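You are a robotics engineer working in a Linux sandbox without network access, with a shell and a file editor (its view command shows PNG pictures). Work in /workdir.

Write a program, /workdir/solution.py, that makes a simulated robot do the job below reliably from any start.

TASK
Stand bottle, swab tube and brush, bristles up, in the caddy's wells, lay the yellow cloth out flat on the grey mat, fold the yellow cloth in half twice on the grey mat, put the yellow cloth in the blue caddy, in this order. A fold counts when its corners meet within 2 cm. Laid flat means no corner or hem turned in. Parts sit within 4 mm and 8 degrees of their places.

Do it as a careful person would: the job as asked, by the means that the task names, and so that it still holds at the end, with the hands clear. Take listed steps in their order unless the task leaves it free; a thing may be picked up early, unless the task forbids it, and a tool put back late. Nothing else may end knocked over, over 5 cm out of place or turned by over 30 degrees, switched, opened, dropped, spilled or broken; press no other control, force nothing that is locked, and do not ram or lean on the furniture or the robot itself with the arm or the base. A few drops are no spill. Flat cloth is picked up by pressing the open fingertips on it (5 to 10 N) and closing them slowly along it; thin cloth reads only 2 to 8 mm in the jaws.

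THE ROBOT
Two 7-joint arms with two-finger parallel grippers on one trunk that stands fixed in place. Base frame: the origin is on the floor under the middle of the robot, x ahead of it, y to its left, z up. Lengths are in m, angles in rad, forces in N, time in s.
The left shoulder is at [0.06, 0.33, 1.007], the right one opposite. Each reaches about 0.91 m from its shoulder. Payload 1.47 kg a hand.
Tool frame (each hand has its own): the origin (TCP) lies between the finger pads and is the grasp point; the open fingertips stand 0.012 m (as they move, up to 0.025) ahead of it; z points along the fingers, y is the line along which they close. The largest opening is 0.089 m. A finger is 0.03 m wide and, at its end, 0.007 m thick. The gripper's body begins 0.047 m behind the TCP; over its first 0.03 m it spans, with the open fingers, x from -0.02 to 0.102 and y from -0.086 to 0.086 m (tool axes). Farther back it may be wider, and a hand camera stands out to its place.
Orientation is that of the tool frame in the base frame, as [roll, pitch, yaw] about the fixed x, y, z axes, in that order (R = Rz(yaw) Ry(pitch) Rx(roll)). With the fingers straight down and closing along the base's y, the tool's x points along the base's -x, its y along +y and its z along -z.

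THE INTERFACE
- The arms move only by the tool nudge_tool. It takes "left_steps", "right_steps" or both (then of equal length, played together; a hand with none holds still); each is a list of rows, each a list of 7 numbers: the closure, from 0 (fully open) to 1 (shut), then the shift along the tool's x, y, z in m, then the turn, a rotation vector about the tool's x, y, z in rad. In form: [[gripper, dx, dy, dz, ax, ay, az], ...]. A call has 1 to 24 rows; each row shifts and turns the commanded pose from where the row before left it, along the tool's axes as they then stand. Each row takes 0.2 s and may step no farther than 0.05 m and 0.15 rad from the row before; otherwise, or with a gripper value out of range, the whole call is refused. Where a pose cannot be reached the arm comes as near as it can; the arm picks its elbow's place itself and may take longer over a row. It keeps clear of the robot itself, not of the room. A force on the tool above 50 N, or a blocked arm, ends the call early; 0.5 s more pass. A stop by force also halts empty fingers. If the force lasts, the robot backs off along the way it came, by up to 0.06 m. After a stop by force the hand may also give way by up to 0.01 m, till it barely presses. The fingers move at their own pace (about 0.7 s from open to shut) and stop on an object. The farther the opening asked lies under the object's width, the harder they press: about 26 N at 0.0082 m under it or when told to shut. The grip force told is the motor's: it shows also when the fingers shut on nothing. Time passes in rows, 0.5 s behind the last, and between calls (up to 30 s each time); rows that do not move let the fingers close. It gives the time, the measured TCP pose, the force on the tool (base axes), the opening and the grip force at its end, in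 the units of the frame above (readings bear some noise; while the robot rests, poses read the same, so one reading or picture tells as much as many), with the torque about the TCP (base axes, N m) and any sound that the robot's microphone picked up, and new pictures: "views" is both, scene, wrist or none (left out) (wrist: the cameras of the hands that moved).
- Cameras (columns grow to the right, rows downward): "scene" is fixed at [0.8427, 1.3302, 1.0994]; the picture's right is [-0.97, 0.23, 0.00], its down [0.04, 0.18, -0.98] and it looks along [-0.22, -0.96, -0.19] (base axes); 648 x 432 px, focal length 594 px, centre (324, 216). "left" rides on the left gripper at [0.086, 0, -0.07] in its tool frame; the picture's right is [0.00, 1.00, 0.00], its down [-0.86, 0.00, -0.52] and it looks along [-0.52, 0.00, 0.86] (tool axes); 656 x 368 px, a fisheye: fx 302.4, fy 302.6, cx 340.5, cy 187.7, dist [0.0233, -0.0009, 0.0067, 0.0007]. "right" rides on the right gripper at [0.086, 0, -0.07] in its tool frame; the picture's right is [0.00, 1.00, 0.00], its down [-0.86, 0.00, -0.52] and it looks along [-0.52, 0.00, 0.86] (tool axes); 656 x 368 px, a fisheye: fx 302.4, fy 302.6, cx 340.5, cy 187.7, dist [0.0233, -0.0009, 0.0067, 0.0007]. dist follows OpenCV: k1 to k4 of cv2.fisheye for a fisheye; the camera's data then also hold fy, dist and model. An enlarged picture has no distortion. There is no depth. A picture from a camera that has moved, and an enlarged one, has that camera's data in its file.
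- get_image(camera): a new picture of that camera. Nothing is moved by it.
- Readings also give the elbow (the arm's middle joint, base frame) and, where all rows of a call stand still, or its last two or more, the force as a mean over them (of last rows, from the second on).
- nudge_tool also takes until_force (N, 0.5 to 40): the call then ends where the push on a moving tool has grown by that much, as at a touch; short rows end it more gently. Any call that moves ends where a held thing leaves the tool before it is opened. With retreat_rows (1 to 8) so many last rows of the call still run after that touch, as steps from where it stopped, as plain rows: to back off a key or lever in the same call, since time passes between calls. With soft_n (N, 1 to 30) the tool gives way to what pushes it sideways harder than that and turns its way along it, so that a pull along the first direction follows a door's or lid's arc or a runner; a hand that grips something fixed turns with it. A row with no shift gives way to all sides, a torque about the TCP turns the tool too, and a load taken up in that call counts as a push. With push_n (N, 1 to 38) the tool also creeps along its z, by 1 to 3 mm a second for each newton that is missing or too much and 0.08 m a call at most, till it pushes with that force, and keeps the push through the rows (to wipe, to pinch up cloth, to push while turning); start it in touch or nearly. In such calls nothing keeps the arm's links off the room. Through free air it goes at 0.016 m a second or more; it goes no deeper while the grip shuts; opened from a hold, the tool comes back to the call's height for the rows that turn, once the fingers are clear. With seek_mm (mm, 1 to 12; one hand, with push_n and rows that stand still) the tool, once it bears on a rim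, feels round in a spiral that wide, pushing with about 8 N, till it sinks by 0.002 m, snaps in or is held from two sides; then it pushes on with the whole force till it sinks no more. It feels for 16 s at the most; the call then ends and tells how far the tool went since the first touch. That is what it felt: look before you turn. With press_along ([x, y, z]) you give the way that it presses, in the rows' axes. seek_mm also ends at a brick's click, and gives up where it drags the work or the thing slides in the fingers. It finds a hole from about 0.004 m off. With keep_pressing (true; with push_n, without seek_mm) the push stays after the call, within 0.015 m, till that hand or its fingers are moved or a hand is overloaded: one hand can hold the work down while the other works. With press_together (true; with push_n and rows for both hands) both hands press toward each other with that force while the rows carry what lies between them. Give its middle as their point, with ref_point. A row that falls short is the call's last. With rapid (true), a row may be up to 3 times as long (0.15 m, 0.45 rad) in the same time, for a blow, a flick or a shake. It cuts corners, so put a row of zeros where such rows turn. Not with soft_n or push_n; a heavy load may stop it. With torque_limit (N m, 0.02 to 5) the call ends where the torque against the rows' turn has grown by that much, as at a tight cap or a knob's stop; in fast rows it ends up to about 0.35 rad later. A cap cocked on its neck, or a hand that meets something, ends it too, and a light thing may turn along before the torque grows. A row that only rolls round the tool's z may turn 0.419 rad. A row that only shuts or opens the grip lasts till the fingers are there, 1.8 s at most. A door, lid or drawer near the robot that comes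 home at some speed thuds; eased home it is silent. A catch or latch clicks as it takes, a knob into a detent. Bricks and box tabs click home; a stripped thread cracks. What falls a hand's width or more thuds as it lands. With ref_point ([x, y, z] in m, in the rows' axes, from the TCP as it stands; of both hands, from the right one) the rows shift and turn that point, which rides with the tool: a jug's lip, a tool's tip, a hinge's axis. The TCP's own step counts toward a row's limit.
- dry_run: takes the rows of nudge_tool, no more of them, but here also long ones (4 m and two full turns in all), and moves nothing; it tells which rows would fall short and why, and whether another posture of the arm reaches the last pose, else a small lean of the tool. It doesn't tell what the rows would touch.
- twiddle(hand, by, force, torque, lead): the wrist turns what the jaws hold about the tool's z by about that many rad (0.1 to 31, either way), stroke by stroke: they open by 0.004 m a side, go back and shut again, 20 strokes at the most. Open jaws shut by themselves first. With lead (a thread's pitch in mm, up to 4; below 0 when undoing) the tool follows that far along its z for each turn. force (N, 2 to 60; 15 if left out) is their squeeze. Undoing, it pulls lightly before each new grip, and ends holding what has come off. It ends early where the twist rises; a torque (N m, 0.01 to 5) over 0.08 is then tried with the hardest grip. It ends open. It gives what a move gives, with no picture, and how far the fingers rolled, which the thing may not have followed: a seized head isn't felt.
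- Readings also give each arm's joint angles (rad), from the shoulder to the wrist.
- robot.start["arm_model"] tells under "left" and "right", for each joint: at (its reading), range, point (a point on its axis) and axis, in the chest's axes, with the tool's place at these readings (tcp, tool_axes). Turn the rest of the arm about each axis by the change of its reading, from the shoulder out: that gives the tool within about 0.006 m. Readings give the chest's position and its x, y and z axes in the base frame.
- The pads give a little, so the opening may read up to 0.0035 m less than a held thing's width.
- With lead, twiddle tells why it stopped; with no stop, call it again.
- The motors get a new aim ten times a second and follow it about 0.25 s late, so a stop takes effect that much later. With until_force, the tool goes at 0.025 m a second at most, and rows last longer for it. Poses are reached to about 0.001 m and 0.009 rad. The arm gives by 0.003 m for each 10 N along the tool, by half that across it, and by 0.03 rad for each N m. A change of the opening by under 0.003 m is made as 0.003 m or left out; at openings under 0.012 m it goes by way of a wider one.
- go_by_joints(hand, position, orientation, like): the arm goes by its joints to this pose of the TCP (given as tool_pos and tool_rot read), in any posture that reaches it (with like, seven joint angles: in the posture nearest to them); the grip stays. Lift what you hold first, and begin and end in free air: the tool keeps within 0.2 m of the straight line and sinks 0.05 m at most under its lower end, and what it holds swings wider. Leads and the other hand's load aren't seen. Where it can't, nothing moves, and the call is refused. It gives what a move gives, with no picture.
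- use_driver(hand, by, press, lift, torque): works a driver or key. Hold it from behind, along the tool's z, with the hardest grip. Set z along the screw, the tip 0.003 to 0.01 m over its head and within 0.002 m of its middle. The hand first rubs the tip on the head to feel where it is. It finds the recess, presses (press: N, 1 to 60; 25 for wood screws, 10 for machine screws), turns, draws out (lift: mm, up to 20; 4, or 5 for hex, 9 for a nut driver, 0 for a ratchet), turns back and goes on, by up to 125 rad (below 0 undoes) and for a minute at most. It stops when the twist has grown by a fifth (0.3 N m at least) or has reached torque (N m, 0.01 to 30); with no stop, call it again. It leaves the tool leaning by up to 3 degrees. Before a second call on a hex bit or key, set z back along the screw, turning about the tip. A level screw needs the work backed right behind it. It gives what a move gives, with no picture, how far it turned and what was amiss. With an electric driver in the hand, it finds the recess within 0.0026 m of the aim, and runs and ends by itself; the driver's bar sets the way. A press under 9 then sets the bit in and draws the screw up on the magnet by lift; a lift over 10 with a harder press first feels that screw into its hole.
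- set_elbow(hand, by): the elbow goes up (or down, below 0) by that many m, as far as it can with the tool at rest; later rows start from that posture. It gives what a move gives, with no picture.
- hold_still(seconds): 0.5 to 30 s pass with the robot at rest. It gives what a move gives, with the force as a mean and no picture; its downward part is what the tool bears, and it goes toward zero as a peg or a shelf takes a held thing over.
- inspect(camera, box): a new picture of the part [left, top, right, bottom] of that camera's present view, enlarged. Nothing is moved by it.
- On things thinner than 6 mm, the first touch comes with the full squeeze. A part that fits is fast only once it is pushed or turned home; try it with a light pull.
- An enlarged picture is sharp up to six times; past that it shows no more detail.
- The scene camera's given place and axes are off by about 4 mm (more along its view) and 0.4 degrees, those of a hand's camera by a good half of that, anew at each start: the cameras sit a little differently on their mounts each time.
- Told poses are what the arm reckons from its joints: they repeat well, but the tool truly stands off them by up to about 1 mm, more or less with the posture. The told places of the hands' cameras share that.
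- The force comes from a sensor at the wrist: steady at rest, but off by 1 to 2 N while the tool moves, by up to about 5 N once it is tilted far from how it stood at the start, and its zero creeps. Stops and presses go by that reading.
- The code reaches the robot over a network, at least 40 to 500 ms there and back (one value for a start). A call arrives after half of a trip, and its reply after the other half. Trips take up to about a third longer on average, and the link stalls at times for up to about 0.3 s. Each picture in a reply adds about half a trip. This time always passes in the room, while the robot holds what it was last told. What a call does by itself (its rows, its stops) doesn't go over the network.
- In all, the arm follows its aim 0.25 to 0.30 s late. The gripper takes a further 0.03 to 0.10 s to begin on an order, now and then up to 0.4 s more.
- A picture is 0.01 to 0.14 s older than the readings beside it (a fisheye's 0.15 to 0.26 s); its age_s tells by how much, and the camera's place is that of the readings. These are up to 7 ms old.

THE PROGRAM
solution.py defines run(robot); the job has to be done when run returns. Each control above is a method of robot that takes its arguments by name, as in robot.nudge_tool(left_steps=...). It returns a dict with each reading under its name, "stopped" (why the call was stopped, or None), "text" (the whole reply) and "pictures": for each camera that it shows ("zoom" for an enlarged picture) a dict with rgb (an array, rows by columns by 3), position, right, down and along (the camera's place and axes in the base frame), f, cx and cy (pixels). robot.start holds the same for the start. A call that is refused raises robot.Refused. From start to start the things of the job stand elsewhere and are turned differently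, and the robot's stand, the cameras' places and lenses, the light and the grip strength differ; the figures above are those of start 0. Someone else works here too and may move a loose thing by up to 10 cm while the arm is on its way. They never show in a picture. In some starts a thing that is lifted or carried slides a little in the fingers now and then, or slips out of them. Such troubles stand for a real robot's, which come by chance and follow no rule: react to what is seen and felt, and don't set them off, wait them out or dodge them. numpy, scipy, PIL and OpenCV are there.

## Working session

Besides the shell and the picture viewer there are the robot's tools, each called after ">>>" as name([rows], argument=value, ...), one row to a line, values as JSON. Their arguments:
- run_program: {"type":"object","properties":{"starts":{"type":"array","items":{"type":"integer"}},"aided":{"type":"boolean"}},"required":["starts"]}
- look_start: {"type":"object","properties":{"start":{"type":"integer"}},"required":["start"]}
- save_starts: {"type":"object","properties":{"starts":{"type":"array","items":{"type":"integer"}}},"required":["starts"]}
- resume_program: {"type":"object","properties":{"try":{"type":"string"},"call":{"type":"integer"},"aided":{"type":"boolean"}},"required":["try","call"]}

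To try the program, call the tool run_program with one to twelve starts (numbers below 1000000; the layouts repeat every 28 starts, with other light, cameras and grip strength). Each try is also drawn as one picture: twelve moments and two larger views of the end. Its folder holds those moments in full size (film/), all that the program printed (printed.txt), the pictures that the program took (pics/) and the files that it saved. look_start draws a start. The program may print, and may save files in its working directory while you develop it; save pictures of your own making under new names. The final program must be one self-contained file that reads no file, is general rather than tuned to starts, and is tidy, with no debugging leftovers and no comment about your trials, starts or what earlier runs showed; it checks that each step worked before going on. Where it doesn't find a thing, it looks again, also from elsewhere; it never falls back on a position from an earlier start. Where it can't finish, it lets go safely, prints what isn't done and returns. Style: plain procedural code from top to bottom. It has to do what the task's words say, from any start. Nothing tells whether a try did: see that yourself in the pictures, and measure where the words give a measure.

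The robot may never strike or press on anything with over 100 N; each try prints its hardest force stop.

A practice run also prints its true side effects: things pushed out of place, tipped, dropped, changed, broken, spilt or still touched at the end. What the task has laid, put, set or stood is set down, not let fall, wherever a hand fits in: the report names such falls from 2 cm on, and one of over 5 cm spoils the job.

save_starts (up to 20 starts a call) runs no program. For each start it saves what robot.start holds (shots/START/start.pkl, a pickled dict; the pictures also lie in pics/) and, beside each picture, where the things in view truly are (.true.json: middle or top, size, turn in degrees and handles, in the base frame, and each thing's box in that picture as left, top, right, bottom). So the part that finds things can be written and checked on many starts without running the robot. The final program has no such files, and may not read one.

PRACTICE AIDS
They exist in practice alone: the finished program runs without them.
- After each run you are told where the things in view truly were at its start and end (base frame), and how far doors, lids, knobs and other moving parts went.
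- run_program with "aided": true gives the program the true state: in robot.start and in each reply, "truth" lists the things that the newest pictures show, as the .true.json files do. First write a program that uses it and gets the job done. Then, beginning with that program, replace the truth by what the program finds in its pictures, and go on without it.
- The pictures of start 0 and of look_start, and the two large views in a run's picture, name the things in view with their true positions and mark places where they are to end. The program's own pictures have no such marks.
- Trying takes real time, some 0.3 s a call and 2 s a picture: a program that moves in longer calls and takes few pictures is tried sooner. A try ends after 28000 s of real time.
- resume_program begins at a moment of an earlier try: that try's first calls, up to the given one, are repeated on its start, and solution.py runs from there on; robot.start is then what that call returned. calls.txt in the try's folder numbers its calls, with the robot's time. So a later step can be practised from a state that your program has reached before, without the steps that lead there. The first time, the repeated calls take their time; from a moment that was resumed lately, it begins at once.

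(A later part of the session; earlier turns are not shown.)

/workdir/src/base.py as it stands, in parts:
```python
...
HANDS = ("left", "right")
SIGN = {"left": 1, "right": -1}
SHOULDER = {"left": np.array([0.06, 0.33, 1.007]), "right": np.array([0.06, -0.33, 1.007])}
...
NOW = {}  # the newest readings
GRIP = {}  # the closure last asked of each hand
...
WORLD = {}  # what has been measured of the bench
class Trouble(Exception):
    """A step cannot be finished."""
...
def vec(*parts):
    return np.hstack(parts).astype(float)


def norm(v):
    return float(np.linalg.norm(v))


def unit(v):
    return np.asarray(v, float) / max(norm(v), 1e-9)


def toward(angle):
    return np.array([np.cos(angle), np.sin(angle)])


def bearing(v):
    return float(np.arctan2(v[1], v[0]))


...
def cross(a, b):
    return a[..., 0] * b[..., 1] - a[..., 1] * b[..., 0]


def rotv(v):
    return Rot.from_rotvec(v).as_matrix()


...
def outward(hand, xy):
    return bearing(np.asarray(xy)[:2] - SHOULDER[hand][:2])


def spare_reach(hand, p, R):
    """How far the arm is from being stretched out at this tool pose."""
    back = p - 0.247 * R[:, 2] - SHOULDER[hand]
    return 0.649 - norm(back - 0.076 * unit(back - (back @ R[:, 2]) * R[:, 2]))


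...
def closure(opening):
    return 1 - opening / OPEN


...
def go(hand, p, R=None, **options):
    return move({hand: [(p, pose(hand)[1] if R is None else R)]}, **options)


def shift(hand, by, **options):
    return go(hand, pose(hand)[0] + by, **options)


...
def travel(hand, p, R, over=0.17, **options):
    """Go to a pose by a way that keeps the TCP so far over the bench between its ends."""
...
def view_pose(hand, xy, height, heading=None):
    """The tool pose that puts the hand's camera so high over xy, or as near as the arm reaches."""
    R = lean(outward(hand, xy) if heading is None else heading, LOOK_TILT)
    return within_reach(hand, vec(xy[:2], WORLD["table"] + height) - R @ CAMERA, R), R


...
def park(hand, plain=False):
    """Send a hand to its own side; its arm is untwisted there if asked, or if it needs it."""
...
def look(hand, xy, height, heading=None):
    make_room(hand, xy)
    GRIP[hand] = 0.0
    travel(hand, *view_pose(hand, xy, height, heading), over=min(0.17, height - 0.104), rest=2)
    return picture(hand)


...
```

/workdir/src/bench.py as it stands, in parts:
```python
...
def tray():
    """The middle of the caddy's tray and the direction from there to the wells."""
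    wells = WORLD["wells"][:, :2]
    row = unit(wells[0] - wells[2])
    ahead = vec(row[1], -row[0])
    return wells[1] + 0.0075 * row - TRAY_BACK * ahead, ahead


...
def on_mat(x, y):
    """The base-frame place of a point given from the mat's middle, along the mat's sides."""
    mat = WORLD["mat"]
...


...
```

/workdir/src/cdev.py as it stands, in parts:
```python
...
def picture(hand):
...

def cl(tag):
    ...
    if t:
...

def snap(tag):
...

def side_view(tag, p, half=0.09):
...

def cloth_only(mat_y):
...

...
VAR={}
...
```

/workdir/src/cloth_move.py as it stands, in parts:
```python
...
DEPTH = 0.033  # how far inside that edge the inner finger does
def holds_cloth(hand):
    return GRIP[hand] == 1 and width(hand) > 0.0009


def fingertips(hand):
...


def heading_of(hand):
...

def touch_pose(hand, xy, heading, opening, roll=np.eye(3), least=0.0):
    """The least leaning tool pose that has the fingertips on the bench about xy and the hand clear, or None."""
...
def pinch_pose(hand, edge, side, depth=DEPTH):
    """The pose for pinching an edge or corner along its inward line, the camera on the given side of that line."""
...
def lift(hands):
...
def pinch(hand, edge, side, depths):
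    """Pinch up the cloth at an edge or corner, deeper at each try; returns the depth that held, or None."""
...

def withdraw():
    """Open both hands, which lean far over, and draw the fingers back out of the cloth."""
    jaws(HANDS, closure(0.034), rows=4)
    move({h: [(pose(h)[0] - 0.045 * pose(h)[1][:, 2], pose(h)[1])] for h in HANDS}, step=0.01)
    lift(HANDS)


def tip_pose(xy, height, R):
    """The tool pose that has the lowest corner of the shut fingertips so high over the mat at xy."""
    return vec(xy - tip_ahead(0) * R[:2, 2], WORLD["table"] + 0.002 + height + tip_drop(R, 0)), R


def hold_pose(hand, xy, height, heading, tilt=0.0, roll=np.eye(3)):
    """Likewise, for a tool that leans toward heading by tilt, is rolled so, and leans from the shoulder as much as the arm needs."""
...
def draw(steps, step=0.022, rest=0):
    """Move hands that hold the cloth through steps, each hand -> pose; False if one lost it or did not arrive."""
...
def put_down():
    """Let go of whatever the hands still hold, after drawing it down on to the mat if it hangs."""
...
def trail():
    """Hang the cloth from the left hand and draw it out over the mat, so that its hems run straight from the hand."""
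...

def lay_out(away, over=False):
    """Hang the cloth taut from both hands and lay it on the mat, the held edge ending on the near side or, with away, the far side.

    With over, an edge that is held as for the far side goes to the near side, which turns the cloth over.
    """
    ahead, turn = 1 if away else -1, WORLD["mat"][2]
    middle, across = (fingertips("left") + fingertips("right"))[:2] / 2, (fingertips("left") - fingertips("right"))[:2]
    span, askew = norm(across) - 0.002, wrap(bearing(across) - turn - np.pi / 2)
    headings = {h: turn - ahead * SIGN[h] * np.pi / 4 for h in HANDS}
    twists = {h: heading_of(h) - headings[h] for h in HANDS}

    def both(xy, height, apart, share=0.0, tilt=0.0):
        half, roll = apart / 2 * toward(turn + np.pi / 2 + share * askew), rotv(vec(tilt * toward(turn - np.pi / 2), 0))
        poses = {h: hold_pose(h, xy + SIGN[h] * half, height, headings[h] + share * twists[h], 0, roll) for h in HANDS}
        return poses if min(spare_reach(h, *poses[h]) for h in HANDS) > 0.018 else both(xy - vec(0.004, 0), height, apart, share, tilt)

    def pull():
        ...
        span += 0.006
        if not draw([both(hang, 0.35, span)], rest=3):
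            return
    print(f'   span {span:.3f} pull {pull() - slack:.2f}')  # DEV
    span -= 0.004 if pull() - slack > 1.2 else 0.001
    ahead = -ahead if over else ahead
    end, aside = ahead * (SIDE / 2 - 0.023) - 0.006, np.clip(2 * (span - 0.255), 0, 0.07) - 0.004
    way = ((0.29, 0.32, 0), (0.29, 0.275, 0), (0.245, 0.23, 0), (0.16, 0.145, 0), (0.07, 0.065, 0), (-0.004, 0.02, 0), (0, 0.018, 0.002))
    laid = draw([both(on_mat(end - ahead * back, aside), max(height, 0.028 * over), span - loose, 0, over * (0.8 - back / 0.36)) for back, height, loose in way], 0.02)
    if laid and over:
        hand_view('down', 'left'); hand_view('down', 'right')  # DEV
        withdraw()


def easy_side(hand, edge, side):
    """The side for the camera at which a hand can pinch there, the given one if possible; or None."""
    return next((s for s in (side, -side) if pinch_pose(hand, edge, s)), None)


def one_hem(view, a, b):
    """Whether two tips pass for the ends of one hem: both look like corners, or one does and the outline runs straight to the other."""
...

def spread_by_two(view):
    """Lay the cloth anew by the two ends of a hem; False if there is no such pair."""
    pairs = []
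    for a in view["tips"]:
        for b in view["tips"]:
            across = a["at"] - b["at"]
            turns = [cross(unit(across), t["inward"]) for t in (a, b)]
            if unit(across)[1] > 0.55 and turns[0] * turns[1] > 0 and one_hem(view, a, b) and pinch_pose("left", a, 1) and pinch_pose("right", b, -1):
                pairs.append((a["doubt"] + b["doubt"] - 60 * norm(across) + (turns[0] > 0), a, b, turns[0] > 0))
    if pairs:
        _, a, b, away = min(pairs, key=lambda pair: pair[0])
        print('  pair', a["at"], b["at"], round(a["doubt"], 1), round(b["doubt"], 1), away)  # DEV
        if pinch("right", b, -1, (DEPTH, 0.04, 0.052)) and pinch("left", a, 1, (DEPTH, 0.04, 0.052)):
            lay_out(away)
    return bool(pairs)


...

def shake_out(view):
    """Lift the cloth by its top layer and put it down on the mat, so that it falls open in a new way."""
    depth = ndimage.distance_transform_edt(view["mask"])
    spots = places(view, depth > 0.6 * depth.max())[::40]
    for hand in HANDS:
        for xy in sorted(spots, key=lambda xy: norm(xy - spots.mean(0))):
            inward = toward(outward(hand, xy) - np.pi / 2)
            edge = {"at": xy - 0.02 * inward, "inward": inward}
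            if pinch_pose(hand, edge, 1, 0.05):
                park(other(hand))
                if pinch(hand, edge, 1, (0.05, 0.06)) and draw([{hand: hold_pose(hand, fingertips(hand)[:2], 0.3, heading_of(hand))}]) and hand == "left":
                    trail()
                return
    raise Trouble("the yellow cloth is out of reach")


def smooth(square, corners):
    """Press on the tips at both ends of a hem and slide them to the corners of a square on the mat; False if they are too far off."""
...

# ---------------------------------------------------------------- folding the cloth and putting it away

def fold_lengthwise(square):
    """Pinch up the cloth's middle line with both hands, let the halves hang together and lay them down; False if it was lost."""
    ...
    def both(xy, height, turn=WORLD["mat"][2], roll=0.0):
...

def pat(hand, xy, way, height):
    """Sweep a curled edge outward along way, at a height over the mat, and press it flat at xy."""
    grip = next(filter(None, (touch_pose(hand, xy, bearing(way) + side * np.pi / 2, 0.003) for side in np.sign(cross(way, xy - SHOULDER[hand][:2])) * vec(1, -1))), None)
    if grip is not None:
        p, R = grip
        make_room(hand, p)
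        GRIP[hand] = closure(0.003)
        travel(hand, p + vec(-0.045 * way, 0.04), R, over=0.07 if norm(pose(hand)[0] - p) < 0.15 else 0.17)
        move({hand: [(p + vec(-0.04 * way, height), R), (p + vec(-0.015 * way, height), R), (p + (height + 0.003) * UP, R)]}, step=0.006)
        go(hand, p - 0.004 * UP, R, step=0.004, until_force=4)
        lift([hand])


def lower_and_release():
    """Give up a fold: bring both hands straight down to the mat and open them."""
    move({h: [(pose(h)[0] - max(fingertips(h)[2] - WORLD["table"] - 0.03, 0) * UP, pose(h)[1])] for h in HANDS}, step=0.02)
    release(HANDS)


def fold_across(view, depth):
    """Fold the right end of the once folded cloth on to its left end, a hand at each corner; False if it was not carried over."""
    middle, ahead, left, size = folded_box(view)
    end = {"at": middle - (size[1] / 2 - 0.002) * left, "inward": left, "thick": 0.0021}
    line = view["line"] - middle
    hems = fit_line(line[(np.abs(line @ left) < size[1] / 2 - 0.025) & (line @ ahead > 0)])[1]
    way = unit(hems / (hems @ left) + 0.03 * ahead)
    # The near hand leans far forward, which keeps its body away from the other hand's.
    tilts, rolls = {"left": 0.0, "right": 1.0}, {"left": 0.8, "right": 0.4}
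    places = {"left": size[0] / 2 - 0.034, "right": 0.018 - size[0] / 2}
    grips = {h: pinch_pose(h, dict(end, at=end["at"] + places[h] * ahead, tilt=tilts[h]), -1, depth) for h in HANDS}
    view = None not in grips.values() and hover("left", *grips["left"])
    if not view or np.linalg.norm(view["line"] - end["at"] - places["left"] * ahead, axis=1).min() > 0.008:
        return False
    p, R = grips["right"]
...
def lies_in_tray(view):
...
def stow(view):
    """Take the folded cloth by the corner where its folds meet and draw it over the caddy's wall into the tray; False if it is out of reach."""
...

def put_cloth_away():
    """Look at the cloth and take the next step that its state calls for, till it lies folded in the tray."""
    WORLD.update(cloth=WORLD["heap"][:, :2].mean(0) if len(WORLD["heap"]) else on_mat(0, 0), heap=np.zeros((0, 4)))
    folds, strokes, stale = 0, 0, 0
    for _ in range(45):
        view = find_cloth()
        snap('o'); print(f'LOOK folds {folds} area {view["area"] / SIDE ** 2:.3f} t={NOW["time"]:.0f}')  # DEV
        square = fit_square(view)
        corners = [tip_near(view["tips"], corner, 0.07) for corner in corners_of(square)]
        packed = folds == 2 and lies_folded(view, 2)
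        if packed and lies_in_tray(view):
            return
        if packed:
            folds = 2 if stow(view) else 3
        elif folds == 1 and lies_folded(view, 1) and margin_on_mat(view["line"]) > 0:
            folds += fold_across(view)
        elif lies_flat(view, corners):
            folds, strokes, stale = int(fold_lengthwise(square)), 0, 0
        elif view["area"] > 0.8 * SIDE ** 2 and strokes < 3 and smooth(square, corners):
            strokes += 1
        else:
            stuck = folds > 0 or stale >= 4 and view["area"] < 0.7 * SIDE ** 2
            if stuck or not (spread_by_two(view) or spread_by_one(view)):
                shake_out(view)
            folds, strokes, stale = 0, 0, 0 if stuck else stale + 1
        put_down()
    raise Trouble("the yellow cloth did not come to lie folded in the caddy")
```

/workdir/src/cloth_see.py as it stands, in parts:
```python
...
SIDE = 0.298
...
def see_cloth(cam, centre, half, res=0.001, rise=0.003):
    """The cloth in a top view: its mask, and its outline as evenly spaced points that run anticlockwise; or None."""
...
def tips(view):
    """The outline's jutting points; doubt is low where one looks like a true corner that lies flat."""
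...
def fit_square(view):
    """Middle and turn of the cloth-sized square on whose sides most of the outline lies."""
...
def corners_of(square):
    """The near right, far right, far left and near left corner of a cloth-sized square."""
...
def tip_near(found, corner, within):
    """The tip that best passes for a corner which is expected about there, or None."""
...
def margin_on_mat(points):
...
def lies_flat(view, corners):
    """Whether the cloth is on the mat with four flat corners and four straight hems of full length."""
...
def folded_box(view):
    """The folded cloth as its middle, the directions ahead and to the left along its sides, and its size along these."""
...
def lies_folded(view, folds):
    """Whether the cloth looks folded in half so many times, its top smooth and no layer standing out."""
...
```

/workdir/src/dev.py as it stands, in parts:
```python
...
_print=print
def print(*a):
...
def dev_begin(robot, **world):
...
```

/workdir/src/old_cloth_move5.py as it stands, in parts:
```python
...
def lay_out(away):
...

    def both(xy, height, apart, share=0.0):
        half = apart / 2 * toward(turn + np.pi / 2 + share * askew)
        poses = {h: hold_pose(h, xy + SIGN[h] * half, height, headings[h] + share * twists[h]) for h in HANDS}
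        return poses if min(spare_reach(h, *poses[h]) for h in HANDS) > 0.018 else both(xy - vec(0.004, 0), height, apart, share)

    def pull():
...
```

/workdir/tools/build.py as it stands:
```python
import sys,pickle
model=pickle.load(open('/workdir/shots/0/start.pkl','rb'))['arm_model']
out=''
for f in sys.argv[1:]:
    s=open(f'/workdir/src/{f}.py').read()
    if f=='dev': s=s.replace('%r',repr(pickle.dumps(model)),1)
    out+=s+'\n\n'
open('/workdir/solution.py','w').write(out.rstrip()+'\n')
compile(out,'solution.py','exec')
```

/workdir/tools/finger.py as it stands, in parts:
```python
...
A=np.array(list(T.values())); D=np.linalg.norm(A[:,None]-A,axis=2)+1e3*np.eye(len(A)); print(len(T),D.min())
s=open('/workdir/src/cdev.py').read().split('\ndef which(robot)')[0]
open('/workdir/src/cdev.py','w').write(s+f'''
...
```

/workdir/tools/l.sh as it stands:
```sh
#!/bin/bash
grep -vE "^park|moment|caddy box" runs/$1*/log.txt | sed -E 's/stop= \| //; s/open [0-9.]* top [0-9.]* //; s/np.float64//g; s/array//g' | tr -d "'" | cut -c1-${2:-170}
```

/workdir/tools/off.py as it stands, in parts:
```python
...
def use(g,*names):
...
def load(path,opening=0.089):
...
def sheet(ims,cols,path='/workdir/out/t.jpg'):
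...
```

View /workdir/out/t.jpg

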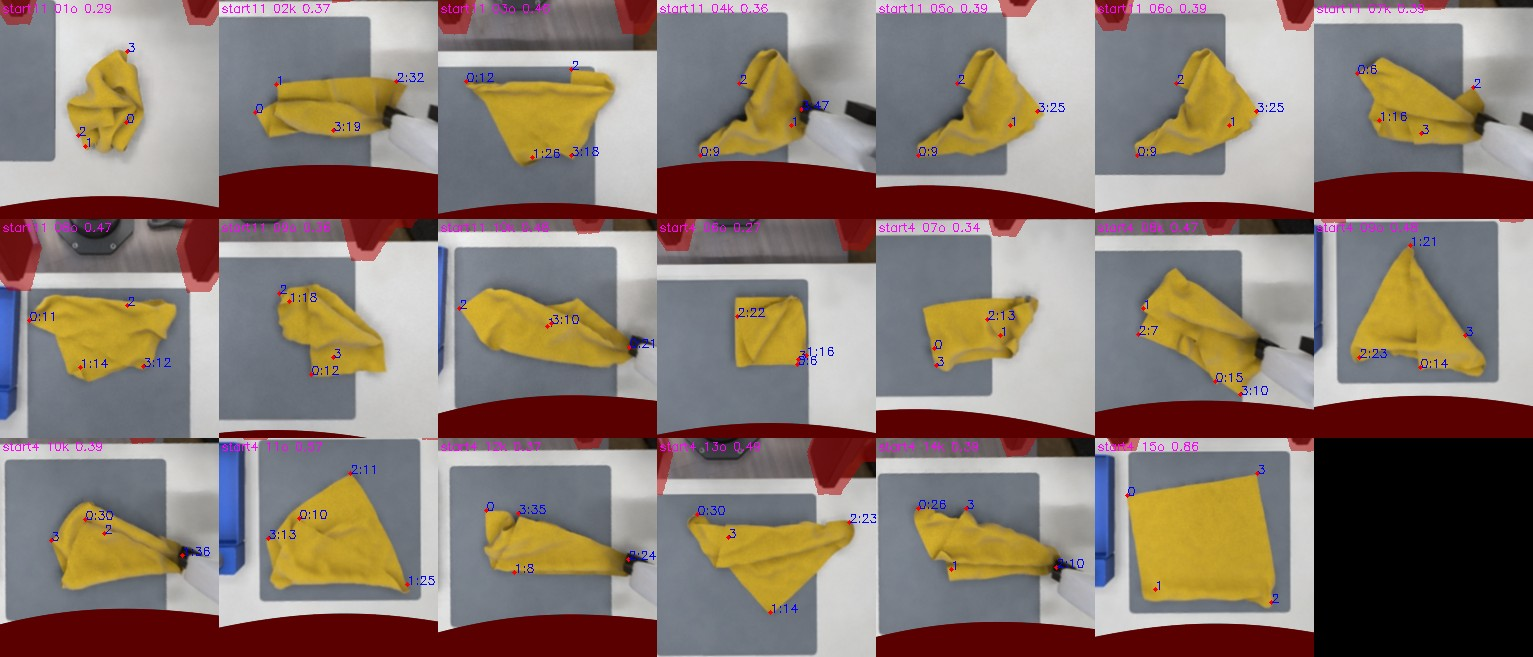

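```bash
cd /workdir; python3 - <<'E'
s=open('src/cloth_move.py').read()
def cut(a,b,new=''):
    global s
    i=s.index(a); j=s.index(b,i); s=s[:i]+new+s[j:]
def rep(a,b):
    global s
    assert s.count(a)==1,(a,s.count(a)); s=s.replace(a,b)
cut('def withdraw():','def tip_pose(')
rep('''def lay_out(away, over=False):''','''def swing(pivot):
    """Draw the corner in the left hand round the other end of its hem, till that hem runs across the robot's front."""
    arm, heading = fingertips("left")[:2] - pivot, heading_of("left")
    turns = np.linspace(0, 1.15 - bearing(arm), 6)
    return draw([{"left": hold_pose("left", pivot + norm(arm) * toward(bearing(arm) + turn), height, heading + turn)}
                 for turn, height in zip(turns, (0.015, 0.025, 0.025, 0.025, 0.02, 0.01))], 0.015)


def lay_out(away, over=False):''')
rep("With over, an edge that is held as for the far side goes to the near side, which turns the cloth over.","With over, the held edge goes to the opposite side, which turns the cloth over.")
rep('''    def both(xy, height, apart, share=0.0, tilt=0.0):
        half, roll = apart / 2 * toward(turn + np.pi / 2 + share * askew), rotv(vec(tilt * toward(turn - np.pi / 2), 0))
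        poses = {h: hold_pose(h, xy + SIGN[h] * half, height, headings[h] + share * twists[h], 0, roll) for h in HANDS}
        return poses if min(spare_reach(h, *poses[h]) for h in HANDS) > 0.018 else both(xy - vec(0.004, 0), height, apart, share, tilt)
''','''    def both(xy, height, apart, share=0.0):
        half = apart / 2 * toward(turn + np.pi / 2 + share * askew)
        poses = {h: hold_pose(h, xy + SIGN[h] * half, height, headings[h] + share * twists[h]) for h in HANDS}
        return poses if min(spare_reach(h, *poses[h]) for h in HANDS) > 0.018 else both(xy - vec(0.004, 0), height, apart, share)
''')
cut('    laid = draw([both(on_mat(end','\n\ndef easy_side','''    draw([both(on_mat(end - ahead * back, aside), height, span - loose) for back, height, loose in way], 0.02)
''')
cut('def spread_by_two(view):','def shake_out(view):','''def spread_by_two(view, over):
    """Lay the cloth anew by the two ends of a hem; False if there is no such pair."""
    pairs = []
    for a in view["tips"]:
        for b in view["tips"]:
            across = a["at"] - b["at"]
            turns = [cross(unit(across), t["inward"]) for t in (a, b)]
            if unit(across)[1] > 0.55 and turns[0] * turns[1] > 0 and one_hem(view, a, b) and pinch_pose("left", a, 1) and pinch_pose("right", b, -1):
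                pairs.append((a["doubt"] + b["doubt"] - 60 * norm(across) + (turns[0] > 0), a, b, turns[0] > 0))
    if pairs:
        _, a, b, away = min(pairs, key=lambda pair: pair[0])
        print('  pair', a["at"], b["at"], round(a["doubt"], 1), round(b["doubt"], 1), away, over)  # DEV
        if pinch("right", b, -1, (DEPTH, 0.04, 0.052)) and pinch("left", a, 1, (DEPTH, 0.04, 0.052)):
            lay_out(away, over)
    return bool(pairs)


def other_end(view, far):
    """The near end of a hem that runs from a tip toward the robot on the cloth's left side, if the right hand reaches it."""
    for near in view["tips"]:
        along = far["at"] - near["at"]
        if (-0.7 < bearing(along) < 1.0 and max(cross(along, t["inward"]) for t in (far, near)) < 0 and one_hem(view, far, near)
                and norm(along) > 0.26 and easy_side("right", near, -1)):
            return near
    return None


def spread_by_one(view):
    """Draw the cloth out by its likeliest corner, then lay it by that and a tip one hem away; False if no corner can be taken."""
    found = [t for t in view["tips"] if easy_side("left", t, 1)]
    if not found:
        return False
    first = min(found, key=lambda t: t["doubt"] + 25 * max(norm(t["at"] - SHOULDER["left"][:2]), 0.62) - 10 * bool(other_end(view, t)))
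    pivot = other_end(view, first)
    print('  first', first["at"], round(first["doubt"], 1), pivot and ('swing', pivot["at"]))  # DEV
    park("right")
    if pinch("left", first, easy_side("left", first, 1), (DEPTH + 0.003, 0.045, 0.055)) and (swing(pivot["at"]) if pivot else trail()):
        GRIP["right"], held = 0.0, fingertips("left")[:2]
        travel("right", *view_pose("right", np.maximum(held - vec(0.166, 0.27), [WORLD["edge"], -1]), 0.42, 0.1), rest=2)
        view = see_cloth(picture("right"), held - vec(0.026, 0.21), 0.3)
        snap('k')  # DEV
        found = [t for t in (tips(view) if view else []) if 0.205 < norm(t["at"] - held) < 0.345 and easy_side("right", t, -1)]
        print('  kite', [(t["at"], round(norm(t["at"] - held), 3), round(float(t["doubt"]), 1)) for t in found])  # DEV
        second = min(found, key=lambda t: t["doubt"] + 45 * abs(norm(t["at"] - held) - 0.255), default=None)
        if second and pinch("right", second, easy_side("right", second, -1), (DEPTH + 0.003, 0.045, 0.055)):
            lay_out(cross(held - second["at"], second["inward"]) > 0)
    return True


''')
i=s.index('def pat(hand'); j=s.index('def lower_and_release'); pat=s[i:j]; s=s[:i]+s[j:]
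rep('''# ---------------------------------------------------------------- folding the cloth and putting it away''',pat+'''def blunt_corners(view, square):
    """The corners of a cloth that lies open whose tips are turned in, each as the middle of its fold and the way outward."""
    found = []
    for corner in corners_of(square) if view["area"] > 0.8 * SIDE ** 2 else []:
        depth = view["line"] @ corner["inward"]
        fold = view["line"][depth < depth.min() + 0.006]
        print('   blunt?', round(np.ptp(cross(fold, corner["inward"])), 3))  # DEV
        if 0.024 < np.ptp(cross(fold, corner["inward"])) < 0.09:
            found.append((fold.mean(0), -corner["inward"]))
    return found


# ---------------------------------------------------------------- folding the cloth and putting it away''')
rep("0.03 * ahead)","0.005 * ahead)")
cut('def put_cloth_away():','    raise Trouble("the yellow cloth did not come','''def put_cloth_away():
    """Look at the cloth and take the next step that its state calls for, till it lies folded in the tray."""
    WORLD.update(cloth=WORLD["heap"][:, :2].mean(0) if len(WORLD["heap"]) else on_mat(0, 0), heap=np.zeros((0, 4)))
    folds, strokes, patted, tucked, stale, misses = 0, 0, False, 0, 0, 0
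    for _ in range(90):
        view = find_cloth()
        snap('o'); print(f'LOOK folds {folds} area {view["area"] / SIDE ** 2:.3f} t={NOW["time"]:.0f}')  # DEV
        square, share = fit_square(view), view["area"] / SIDE ** 2
        corners, blunt = [tip_near(view["tips"], corner, 0.07) for corner in corners_of(square)], blunt_corners(view, square)
        packed = folds == 2 and lies_folded(view, 2)
        if packed and lies_in_tray(view):
            return
        if packed and not patted:
            middle, ahead, left, size = folded_box(view)
            pat("left", middle + (size[0] / 2 - 0.017) * ahead + (size[1] / 2 - 0.009) * left, left, 0.015)
            cl('patted'); closeup(middle + size[0] / 2 * ahead + size[1] / 2 * left)  # DEV
            patted = True
        elif packed:
            folds = 2 if stow(view) else 3
        elif folds == 1 and misses < 3 and lies_folded(view, 1) and margin_on_mat(view["line"]) > 0:
            folds += fold_across(view, 0.038 + 0.006 * misses)
            misses += 1
        elif not blunt and lies_flat(view, corners):
            folds, strokes, patted, tucked, stale, misses = int(fold_lengthwise(square)), 0, False, 0, 0, 0
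        elif blunt and not patted:
            for xy, way in blunt:
                print('  sweep', xy, way)  # DEV
                pat("left" if xy[1] > square[1] or xy[0] > square[0] else "right", xy + 0.008 * way, way, 0.004)
            patted = True
        elif share > 0.91 and strokes < (1 if blunt else 4) and smooth(square, corners):
            strokes += 1
        else:
            stuck = folds > 0 or stale >= 4 and share < 0.7
            tucked += bool(blunt) and share > 0.93
            if stuck or not (spread_by_two(view, bool(blunt) and share > 0.93 and tucked % 2 == 0) or spread_by_one(view)):
                shake_out(view)
            folds, strokes, patted, stale = 0, 0, False, 0 if stuck else stale + 1
        put_down()
''')
open('src/cloth_move.py','w').write(s)
s=open('src/cdev.py').read()
s+='''

def closeup(xy):
    look('left', xy - vec(0.02,0.0), 0.2, 0.0); snap('c')
'''
open('src/cdev.py','w').write(s)
E
cat > src/c22.py <<'E'
def run(robot):
    dev_begin(robot); t0=_tm.time()
    cloth_only(0.08); WORLD.update(heap=np.array([[0.7,0.08,0,0]]))
    VAR.update(short=0.006,ruffle=0.075,glide=0.0,open=0.036,up=0.03,limit=NOW['time']+420)
    try:
        put_cloth_away()
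    except Trouble as e:
        _print('TROUBLE',e)
    print('real',_tm.time()-t0)

_find_cloth=find_cloth
def find_cloth():
    if NOW['time']>VAR['limit']: raise Trouble('dev limit')
    return _find_cloth()
E
cat > tools/blunt.py <<'E'
import sys,pickle,glob; sys.path.insert(0,'/workdir/tools')
from off import *
use(globals(),'base','bench','cloth_see')
WORLD.update(table=0.74,edge=0.495,mat=vec(0.71,0.08,0))
rows=[]
for f in sorted(sum([glob.glob(f'/workdir/runs/{a}/snap_*o.pkl') for a in sys.argv[1:]],[])):
    cam,t,hands=pickle.load(open(f,'rb'))[:3]
    if t is None or t['lies_open']<0.8: continue
    v=see_cloth(cam,np.array(t['centre'][:2]),0.3)
    c=np.array(t['own_corners']); sq=fit_square(v)
    for k in corners_of(sq):
        d=v['line']@k['inward']; fold=v['line'][d<d.min()+0.006]; w=np.ptp(cross(fold,k['inward']))
        j=np.argmin(np.linalg.norm(c[:,:2]-fold.mean(0),axis=1))
        rows.append((w,c[j,:2]@k['inward']-d.min(),c[j,2]-0.74,f.split('/')[-2][4:]+' '+f[-7:-4],v['area']/SIDE**2))
print(np.histogram([r[0]*1000 for r in rows],np.arange(8,50,2)))
for r in sorted(rows):
    if r[0]>0.02 or r[1]>0.008: print(f'w {r[0]*1e3:.0f} in {r[1]*1e3:.0f} z {r[2]*1e3:.0f} {r[3]} {r[4]:.2f}',end=' | ')
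E
python3 tools/blunt.py '059*' '064*'
```

```text
(array([ 0,  1, 43, 49, 34, 13,  7,  6,  6,  3,  7,  0,  3,  4,  1,  5,  3,  3,  2,  0]), array([ 8, 10, 12, 14, 16, 18, 20, 22, 24, 26, 28, 30, 32, 34, 36, 38, 40, 42, 44, 46, 48]))
w 13 in 26 z 12 start5 05o 0.86 | w 14 in 28 z 12 start5 02o 0.85 | w 14 in 10 z 3 start5 08o 0.92 | w 14 in 8 z 4 start5 07o 0.89 | w 15 in 26 z 12 start5 04o 0.86 | w 15 in 34 z 5 start5 02o 0.85 | w 15 in 33 z 5 start5 04o 0.86 | w 16 in 27 z 12 start5 03o 0.85 | w 16 in 84 z 3 start6 03o 0.82 | w 16 in 33 z 5 start5 05o 0.86 | w 16 in 33 z 5 start5 03o 0.85 | w 18 in 11 z 3 start5 05o 0.85 | w 18 in 11 z 3 start5 04o 0.85 | w 19 in 10 z 3 start5 06o 0.85 | w 20 in 10 z 3 start5 03o 0.84 | w 20 in -2 z 3 start7 04o 0.98 | w 21 in 1 z 9 start10 07o 0.97 | w 21 in -3 z 3 start4 03o 0.96 | w 21 in 14 z 3 start5 08o 0.92 | w 21 in 13 z 3 start5 09o 0.93 | w 21 in -4 z 3 start9 04o 0.99 | w 21 in 8 z 16 start5 15o 0.99 | w 22 in -2 z 3 start6 06o 0.98 | w 23 in -0 z 3 start8 03o 0.99 | w 23 in 13 z 3 start5 10o 0.94 | w 23 in -7 z 3 start10 08o 0.98 | w 23 in -6 z 3 start10 07o 0.97 | w 23 in 3 z 3 start4 15o 0.85 | w 24 in -3 z 3 start6 07o 1.00 | w 25 in -0 z 8 start7 03o 0.96 | w 25 in 0 z 10 start7 05o 0.99 | w 25 in -1 z 10 start7 04o 0.98 | w 25 in -2 z 3 start6 06o 0.98 | w 26 in 29 z 3 start4 15o 0.85 | w 26 in -5 z 3 start4 03o 0.96 | w 27 in -2 z 7 start8 03o 0.99 | w 28 in 7 z 3 start6 03o 0.82 | w 29 in 8 z 3 start10 03o 0.89 | w 29 in 6 z 3 start10 04o 0.93 | w 29 in -0 z 3 start6 05o 0.95 | w 29 in -2 z 3 start6 06o 0.98 | w 30 in -2 z 8 start6 05o 0.95 | w 30 in 0 z 8 start10 03o 0.89 | w 30 in -1 z 3 start10 03o 0.89 | w 33 in 5 z 3 start10 05o 0.95 | w 33 in 15 z 17 start5 05o 0.86 | w 33 in 2 z 3 start6 05o 0.95 | w 34 in 16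 z 14 start5 04o 0.86 | w 35 in 1 z 3 start10 06o 0.96 | w 35 in 2 z 3 start0 03o 0.98 | w 35 in 1 z 9 start5 15o 0.99 | w 37 in 16 z 12 start5 03o 0.85 | w 39 in 15 z 12 start5 02o 0.85 | w 39 in 12 z 3 start5 14o 1.00 | w 39 in 12 z 3 start5 18o 1.01 | w 39 in 12 z 3 start5 07o 0.89 | w 39 in 11 z 3 start5 17o 1.01 | w 41 in 11 z 3 start5 13o 1.00 | w 41 in -2 z 4 start7 03o 0.96 | w 42 in -4 z 2 start3 04o 0.96 | w 42 in 12 z 3 start5 15o 0.99 | w 42 in 12 z 3 start5 16o 1.01 | w 43 in 12 z 3 start5 12o 1.00 | w 45 in 10 z 3 start5 01o 1.00 | w 46 in 28 z 3 start5 03o 0.84 | w 48 in 34 z 4 start5 06o 0.85 | w 48 in 35 z 4 start5 05o 0.85 | w 50 in 35 z 3 start5 04o 0.85 | w 53 in 13 z 3 start5 11o 0.99 | w 54 in -3 z 3 start9 03o 0.98 | w 62 in 1 z 3 start3 03o 0.96 | 
```

```bash
cd /workdir; python3 - <<'E'
s=open('src/cloth_move.py').read()
def cut(a,b,new=''):
    global s
    i=s.index(a); j=s.index(b,i); s=s[:i]+new+s[j:]
def rep(a,b):
    global s
    assert s.count(a)==1,(a,s.count(a)); s=s.replace(a,b)
rep("        print('   blunt?', round(np.ptp(cross(fold, corner[\"inward\"])), 3))  # DEV\n","")
rep("0.024 < np.ptp","0.027 < np.ptp")
cut('        elif not blunt and lies_flat(view, corners):','        put_down()\n    raise','''        elif lies_flat(view, corners):
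            folds, strokes, patted, tucked, stale, misses = int(fold_lengthwise(square)), 0, False, 0, 0, 0
        elif share > 0.91 and strokes < (2 if blunt and tucked else 4) and smooth(square, corners):
            strokes += 1
        elif blunt and not patted and (share > 0.93 or tucked):
            for xy, way in blunt:
                print('  sweep', xy, way)  # DEV
                pat("left" if xy[1] > square[1] or xy[0] > square[0] else "right", xy + 0.008 * way, way, 0.004)
            strokes, patted = min(strokes, 2), True
        else:
            # A tip that stays turned in after being laid anew lies underneath; turning the cloth over brings it to the top.
            stuck, over = folds > 0 or stale >= 4 and share < 0.7, bool(blunt) and share > 0.93 and tucked % 2 == 1
            if stuck or not (spread_by_two(view, over) or spread_by_one(view)):
                shake_out(view)
            folds, strokes, patted, stale = 0, 0, False, 0 if stuck else stale + 1
            tucked += bool(blunt) and share > 0.93
''')
open('src/cloth_move.py','w').write(s)
E
sed -i 's/tucked, stale, misses = 0, 0, False, 0, 0, 0$/tucked, stale, misses = 0, 0, False, VAR.get("tucked", 0), 0, 0/' src/cloth_move.py
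sed -i "s/limit=NOW/tucked=1,limit=NOW/" src/c22.py; python3 tools/build.py base bench items cloth_see cloth_move dev cdev c22
```

```text
(no output)
```

>>> resume_program(try="059_start5", call=323, aided=true)

```text
start 5: the program ran to its end; ended at 1032 s after 213 calls; force stops 0; side effects: none; picture: runs/068_start5/film.png
truly, at the start (base frame, m): flux cleaner bottle middle [0.588, 0.319, 0.79], turned -92.0 degrees; swab tube middle [0.53, 0.367, 0.784], turned 91.0 degrees; flux brush middle [0.529, 0.479, 0.747], turned 174.0 degrees; yellow cloth middle [0.767, 0.403, 0.759], its own corners [[0.784, 0.443, 0.741], [0.841, 0.381, 0.757], [0.837, 0.345, 0.767], [0.653, 0.42, 0.741]], 29% lying open; grey mat top [0.71, 0.08, 0.742], turned -90.0 degrees; blue caddy top [0.647, -0.24, 0.744], turned -90.0 degrees; blue caddy middle [0.675, -0.24, 0.76], turned -90.0 degrees
truly, at the end (base frame, m): flux cleaner bottle middle [0.782, -0.178, 0.794], turned -133.0 degrees; swab tube middle [0.783, -0.247, 0.788], turned 40.0 degrees; flux brush middle [0.782, -0.308, 0.808], turned 49.0 degrees; yellow cloth middle [0.715, 0.088, 0.744], its own corners [[0.579, 0.244, 0.744], [0.567, -0.051, 0.743], [0.849, -0.066, 0.743], [0.859, 0.209, 0.753]], 98% lying open; grey mat top [0.71, 0.08, 0.742], turned -90.0 degrees; blue caddy top [0.647, -0.24, 0.744], turned -90.0 degrees; blue caddy middle [0.675, -0.24, 0.76], turned -90.0 degrees
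TROUBLE dev limit
```

```bash
cd /workdir; tools/l.sh 068 | grep -vE "pressed|nipped|hover"; python3 tools/snaps.py 6 0.2 0.0017 runs/068_start5/snap_*o.pkl
```

```text
  @01o [[845,252,4],[858,-44,8],[562,-61,7],[570,219,3]] 
LOOK folds 0 area 0.996 t=610
   flat? [0.2798 0.3002 0.3006 0.2987] dent 0.0186 skew 0.0192 margin 0.0047 [0.8, 1.1, 2.2, 4.9]
  strokes [([ 2., -2.]), ([-1., -5.]), ([-0., -7.]), ([-1., 16.])]
  @02o [[845,252,4],[858,-44,8],[561,-59,7],[569,223,3]] 
LOOK folds 0 area 0.996 t=630
   flat? [0.3021 0.2997 0.3002 0.2782] dent 0.0168 skew 0.0158 margin 0.0056 [0.8, 1.0, 2.1, 4.8]
  strokes [([ 1., -3.]), ([-0., -4.]), ([-0., -6.]), ([-20.,  -7.])]
  @03o [[827,263,3],[857,-33,8],[561,-63,6],[550,215,3]] 
LOOK folds 0 area 0.998 t=652
   flat? [0.2987 0.3007 0.2994 0.2787] dent 0.0190 skew 0.0133 margin -0.0039 [1.0, 1.0, 1.2, 4.9]
  sweep [0.5459 0.2195] [-0.7758  0.631 ]
  @04o [[827,263,3],[857,-33,8],[561,-63,6],[551,215,3]] 
LOOK folds 0 area 0.997 t=671
   flat? [0.2979 0.3006 0.2993 0.2799] dent 0.0176 skew 0.0136 margin -0.0035 [0.9, 1.1, 1.4, 5.1]
  pair [0.8319 0.2615] [ 0.8629 -0.0362] 1.4 1.1 True True
   pinched right 0.033 0.0023
   pinched left 0.033 0.0
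   pinched left 0.04 0.002
   span 0.246 pull 3.15
  @05o [[586,213,20],[580,-65,13],[799,-84,3],[791,197,12]] 
LOOK folds 0 area 0.854 t=736
   flat? [0.3003 0.253  0.2812 0.2561] dent 0.0174 skew 0.0158 margin 0.0127 [2.0, 0.9, 5.7, 1.4]
  sweep [0.8006 0.2051] [0.7276 0.686 ]
  @06o [[586,213,20],[580,-65,13],[799,-84,3],[799,205,20]] 
LOOK folds 0 area 0.856 t=756
   flat? [0.3005 0.2522 0.2958 0.2515] dent 0.0046 skew 0.0073 margin 0.0121 [1.6, 1.0, 2.6, 1.4]
  pair [0.5571 0.222 ] [ 0.5506 -0.0784] 1.4 1.6 False False
   pinched right 0.033 0.0016
   pinched left 0.033 0.0023
   span 0.256 pull 0.15
[799.4] DRAW FAILED l p=[0.5767 0.2049 0.784 ] w=0.0023 gf=27.9 F=[-0.5, -0.1, -0.3] | r p=[ 0.577  -0.05    0.7859] w=0.0008 gf=28.1 F=[0.9, -0.9, 1.3]
    [([0.227, 0.461, 0.012, 1.99, -0.014, 0.689, 1.031], ([0.578 , 0.2037, 0.7846])), ([0.363, 0.623, 0.155, 1.723, -0.122, 0.805, 1.354], ([ 0.578 , -0.0498,  0.7846]))]
left_tool_pos: [0.5767, 0.2049, 0.784]
left_tool_rot: [3.142, -0.003, 0.784]
left_ft_force: [-0.5, -0.1, -0.3]
left_gripper_width: 0.0023
left_gripper_force: 27.9
left_joint angles: [0.227, 0.461, 0.012, 1.99, -0.014, 0.689, 1.031]
left_elbow: [0.2329, 0.2889, 1.2461]
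right_tool_pos: [0.577, -0.05, 0.7859]
right_tool_rot: [-3.141, 0.002, -0.782]
right_
  @07o [[594,231,16],[612,-58,10],[824,-55,3],[797,233,20]] 
LOOK folds 0 area 0.835 t=808
   flat? [0.2922 0.2533 0.2949 0.2439] dent 0.0066 skew 0.0038 margin 0.0201 [1.9, 1.0, 2.7, 3.9]
  pair [0.806  0.2379] [ 0.8274 -0.0563] 2.7 1.0 True False
   pinched right 0.033 0.0
   pinched right 0.04 0.0016
   pinched left 0.033 0.002
[848.0] DRAW FAILED l p=[0.669  0.1749 1.118 ] w=0.0020 gf=28.2 F=[0.1, -0.4, 0.1] | r p=[ 0.6635 -0.0383  1.1194] w=0.0008 gf=28.1 F=[0.4, -1.3, 0.9]
    [([0.389, 0.557, -0.258, 0.883, 0.143, 1.606, -0.597], ([0.6671, 0.176 , 1.118 ])), ([0.251, 0.567, 0.358, 0.932, -0.211, 1.403, -0.251], ([ 0.6641, -0.0381,  1.1195]
left_tool_pos: [0.669, 0.1749, 1.118]
left_tool_rot: [-3.084, -0.096, -0.789]
left_ft_force: [0.1, -0.4, 0.1]
left_mean force: [-0.13, -0.31, 0.05]
left_gripper_width: 0.002
left_gripper_force: 28.2
left_joint angles: [0.389, 0.557, -0.258, 0.883, 0.143, 1.606, -0.597]
left_elbow: [0.2482, 0.2669, 1.2289]
right_tool_pos: [0.6635, -0.0383, 1.1194]
right_t
  @08o [[637,132,3],[653,80,5],[642,29,14],[664,223,13]] {01: 54, 12: 53}
LOOK folds 0 area 0.339 t=867
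  first [0.5689 0.1114] 2.4 None
   pinched left 0.036000000000000004 0.002
  @09k [[798,257,3],[647,104,3],[632,-8,6],[764,172,3]] 
  kite [(([0.6146, 0.1014]), 0.225, 2.7), (([ 0.6366, -0.0074]), 0.314, 7.8), (([0.7499, 0.0449]), 0.245, 5.5)]
   pinched right 0.036000000000000004 0.0031
   span 0.225 pull 1.35
  @10o [[646,173,3],[588,-59,3],[831,-30,3],[747,230,13]] 
LOOK folds 0 area 0.774 t=940
  pair [0.7713 0.2284] [ 0.8352 -0.0305] 7.6 0.8 True False
   pinched right 0.033 0.0016
   pinched left 0.033 0.0023
   span 0.232 pull 1.70
  @11o [[575,233,4],[570,-47,5],[840,-65,3],[843,206,14]] 
LOOK folds 0 area 0.965 t=991
   flat? [0.2785 0.2785 0.2915 0.2742] dent 0.0212 skew 0.0064 margin 0.0256 [3.9, 3.0, 5.0, 1.2]
  strokes [([ -6., -10.]), ([14., -3.]), ([20.,  3.]), ([-3., 10.])]
  @12o [[585,241,4],[570,-43,5],[849,-66,3],[861,208,13]] 
LOOK folds 0 area 0.977 t=1016
   flat? [0.2815 0.2905 0.2912 0.2803] dent 0.0140 skew 0.0047 margin 0.0187 [4.0, 2.0, 4.7, 1.1]
  strokes [([ -1., -13.]), ([ 7., -2.]), ([10.,  4.]), ([-8.,  4.])]
real 1185.6106457710266
```

View /workdir/out/t.jpg

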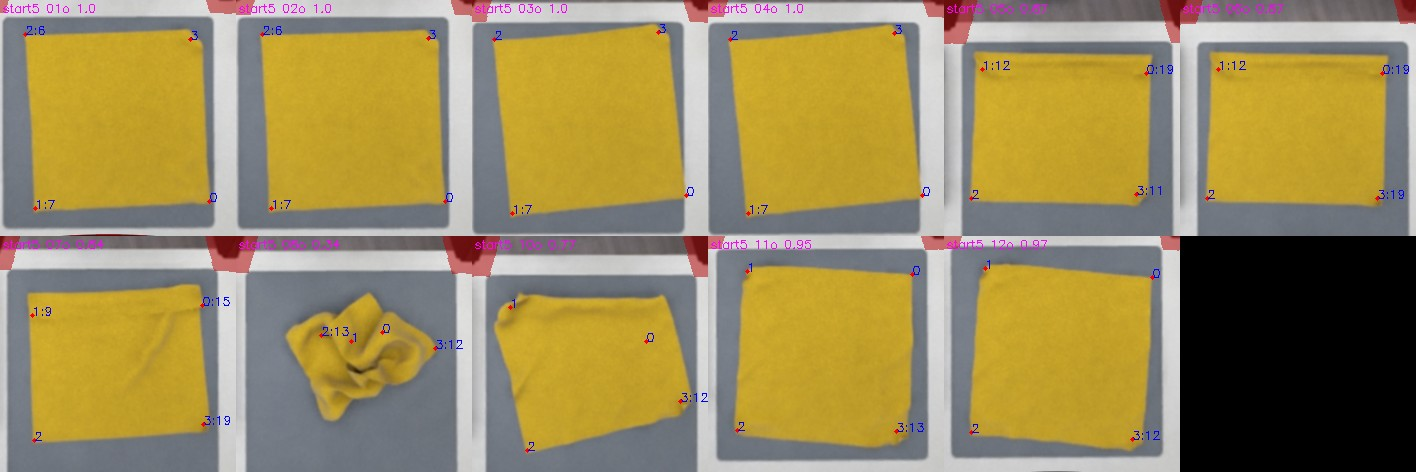

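```bash
cd /workdir; grep -hoE "pinched (left|right) [0-9.]+ [0-9.]+" runs/0[456]*/log.txt | awk '{print $4}' | sort -n | uniq -c | head -12 | tr '\n' ';'; echo; grep -hE "w=0.000[0-9]" runs/0[456]*/log.txt | grep -oE "w=0.000[0-9]" | sort | uniq -c
cat > src/c23.py <<'E'
def state():
    view = find_cloth(); snap('o'); square = fit_square(view)
    corners=[tip_near(view["tips"], corner, 0.07) for corner in corners_of(square)]; lies_flat(view,corners)
    return view, square, corners

def run(robot):
    dev_begin(robot); t0=_tm.time()
    cloth_only(0.08); WORLD.update(heap=np.zeros((0,4)), cloth=vec(0.7,0.08))
    view,square,corners=state()
    spread_by_two(view,True); put_down()
    view,square,corners=state()
    for xy,way in blunt_corners(view,square)[:1]:
        print('sweep',xy,way)
        hand='left'
        grip = next(filter(None, (touch_pose(hand, xy, bearing(way) + side * np.pi / 2, 0.003) for side in np.sign(cross(way, xy - SHOULDER[hand][:2])) * vec(1, -1))), None)
        p,R=grip; print('tilt',np.arccos(-R[2,2]))
        GRIP[hand]=closure(0.003)
        travel(hand,p+vec(-0.045*way,0.04),R)
        for d,h in ((-0.035,0.004),(-0.015,0.004),(-0.005,0.004),(0.005,0.004),(0.012,0.004)):
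            go(hand,p+vec(d*way,h),R,step=0.006,rest=2); print(d,h,fingertips(hand),NOW['left_ft_force']); side_view(f'd{d}',vec(xy,0.75),0.07)
        go(hand,p+vec(0.012*way,-0.004),R,step=0.004,until_force=4); print(fingertips(hand),NOW['left_ft_force']); side_view('pressed',vec(xy,0.75),0.07)
        shift(hand,vec(0.02*way,0),step=0.004,push_n=3); side_view('slid',vec(xy,0.75),0.07)
        lift([hand]); side_view('lifted',vec(xy,0.75),0.07)
    view,square,corners=state()
    print('real',_tm.time()-t0)
E
sed -i 's/width(hand) > 0.0009/width(hand) > 0.0005/' src/cloth_move.py; python3 tools/build.py base bench items cloth_see cloth_move dev cdev c23; cat tools/sv.py
```

```text
     23 0.0;      1 0.0004;      1 0.0013;      1 0.0015;     14 0.0016;      1 0.0017;     10 0.0019;     31 0.002;     14 0.0021;     21 0.0023;     25 0.0024;      5 0.0025;
     13 w=0.0000
      1 w=0.0003
      1 w=0.0005
      3 w=0.0008
# sheet of a run's side views and top views:  sv.py RUN cols [half res]
import sys,glob; sys.path.insert(0,'/workdir/tools')
from snaps import *
d=sorted(glob.glob(f'/workdir/runs/{sys.argv[1]}*'))
ims=[]
for r in d:
    ims+=[np.array(Image.open(f).convert('RGB').resize((390,260))) for f in sorted(glob.glob(r+'/sv_*.png'))]
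    for f in sorted(glob.glob(r+'/snap_*.pkl'),key=os.path.getmtime):
        ims.append(draw(f,None,np.array([0.115,0.1725]) if len(sys.argv)<4 else float(sys.argv[3])*np.array([1,1.5]),0.00089 if len(sys.argv)<4 else float(sys.argv[3])/129))
sheet(ims,int(sys.argv[2]))
```

>>> resume_program(try="059_start5", call=323, aided=true)

```text
start 5: the program ran to its end; ended at 697 s after 57 calls; force stops 0; side effects: none; picture: runs/069_start5/film.png
truly, at the start (base frame, m): flux cleaner bottle middle [0.588, 0.319, 0.79], turned -92.0 degrees; swab tube middle [0.53, 0.367, 0.784], turned 91.0 degrees; flux brush middle [0.529, 0.479, 0.747], turned 174.0 degrees; yellow cloth middle [0.767, 0.403, 0.759], its own corners [[0.784, 0.443, 0.741], [0.841, 0.381, 0.757], [0.837, 0.345, 0.767], [0.653, 0.42, 0.741]], 29% lying open; grey mat top [0.71, 0.08, 0.742], turned -90.0 degrees; blue caddy top [0.647, -0.24, 0.744], turned -90.0 degrees; blue caddy middle [0.675, -0.24, 0.76], turned -90.0 degrees
truly, at the end (base frame, m): flux cleaner bottle middle [0.782, -0.178, 0.794], turned -133.0 degrees; swab tube middle [0.783, -0.247, 0.788], turned 40.0 degrees; flux brush middle [0.782, -0.308, 0.808], turned 49.0 degrees; yellow cloth middle [0.664, 0.07, 0.744], its own corners [[0.57, 0.196, 0.775], [0.578, -0.061, 0.753], [0.8, -0.086, 0.743], [0.803, 0.202, 0.761]], 87% lying open; grey mat top [0.71, 0.08, 0.742], turned -90.0 degrees; blue caddy top [0.647, -0.24, 0.744], turned -90.0 degrees
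```

```bash
cd /workdir; tools/l.sh 069 | grep -vE "\] pressed|nipped|hover"; python3 - <<'E'
import sys,glob; sys.path.insert(0,'/workdir/tools')
from off import *
sheet([cv2.resize(np.array(Image.open(f).convert('RGB')),(360,240)) for f in sorted(glob.glob('/workdir/runs/069*/sv_*.png'))],4)
E
```

```text
  @01o [[845,252,4],[858,-44,8],[562,-61,7],[570,219,3]] 
   flat? [0.2798 0.3002 0.3006 0.2987] dent 0.0186 skew 0.0192 margin 0.0047 [0.8, 1.1, 2.2, 4.9]
  pair [0.8498 0.2533] [ 0.8629 -0.047 ] 2.2 1.1 True True
   pinched right 0.033 0.002
   pinched left 0.033 0.0
   pinched left 0.04 0.0016
   span 0.240 pull 2.35
  @02o [[570,195,35],[578,-62,13],[799,-87,3],[794,191,12]] 
   flat? [0.2971 0.2519 0.2825 0.2544] dent 0.0157 skew 0.0127 margin 0.0110 [1.7, 0.8, 5.6, 2.8]
sweep [0.8029 0.202 ] [0.7358 0.6772]
tilt 0.22500000000000034
-0.035 0.004 [0.7847 0.1698 0.748 ] [0.0, -0.3, 0.2]
  @d-0.035 [[570,196,35],[578,-62,13],[799,-87,3],[794,191,12]] 
-0.015 0.004 [0.7992 0.1825 0.7494] [0.0, -0.1, 0.0]
  @d-0.015 [[570,196,35],[578,-62,13],[799,-87,3],[801,197,15]] 
-0.005 0.004 [0.8074 0.1906 0.7489] [0.1, -0.7, -0.1]
  @d-0.005 [[570,196,35],[578,-62,13],[799,-87,3],[809,208,13]] 
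0.005 0.004 [0.8144 0.1969 0.7499] [-0.2, -0.2, -0.1]
  @d0.005 [[570,196,35],[578,-61,13],[800,-86,3],[813,212,5]] 
0.012 0.004 [0.8189 0.2017 0.7493] [0.1, -0.3, -0.3]
  @d0.012 [[570,196,35],[578,-61,13],[800,-86,3],[812,211,6]] 
[0.8191 0.2012 0.746 ] [-0.2, -0.3, 0.8]
  @pressed [[570,196,35],[578,-61,13],[800,-86,3],[812,212,3]] 
  @slid [[570,196,35],[578,-61,13],[800,-86,3],[812,212,2]] 
  @lifted [[570,196,35],[578,-61,13],[800,-86,3],[803,202,21]] 
  @03o [[570,196,35],[578,-61,13],[800,-86,3],[803,202,21]] 
   flat? [0.2972 0.2526 0.2924 0.2519] dent 0.0077 skew 0.0053 margin 0.0120 [2.1, 0.9, 2.8, 2.5]
real 246.44361543655396
```

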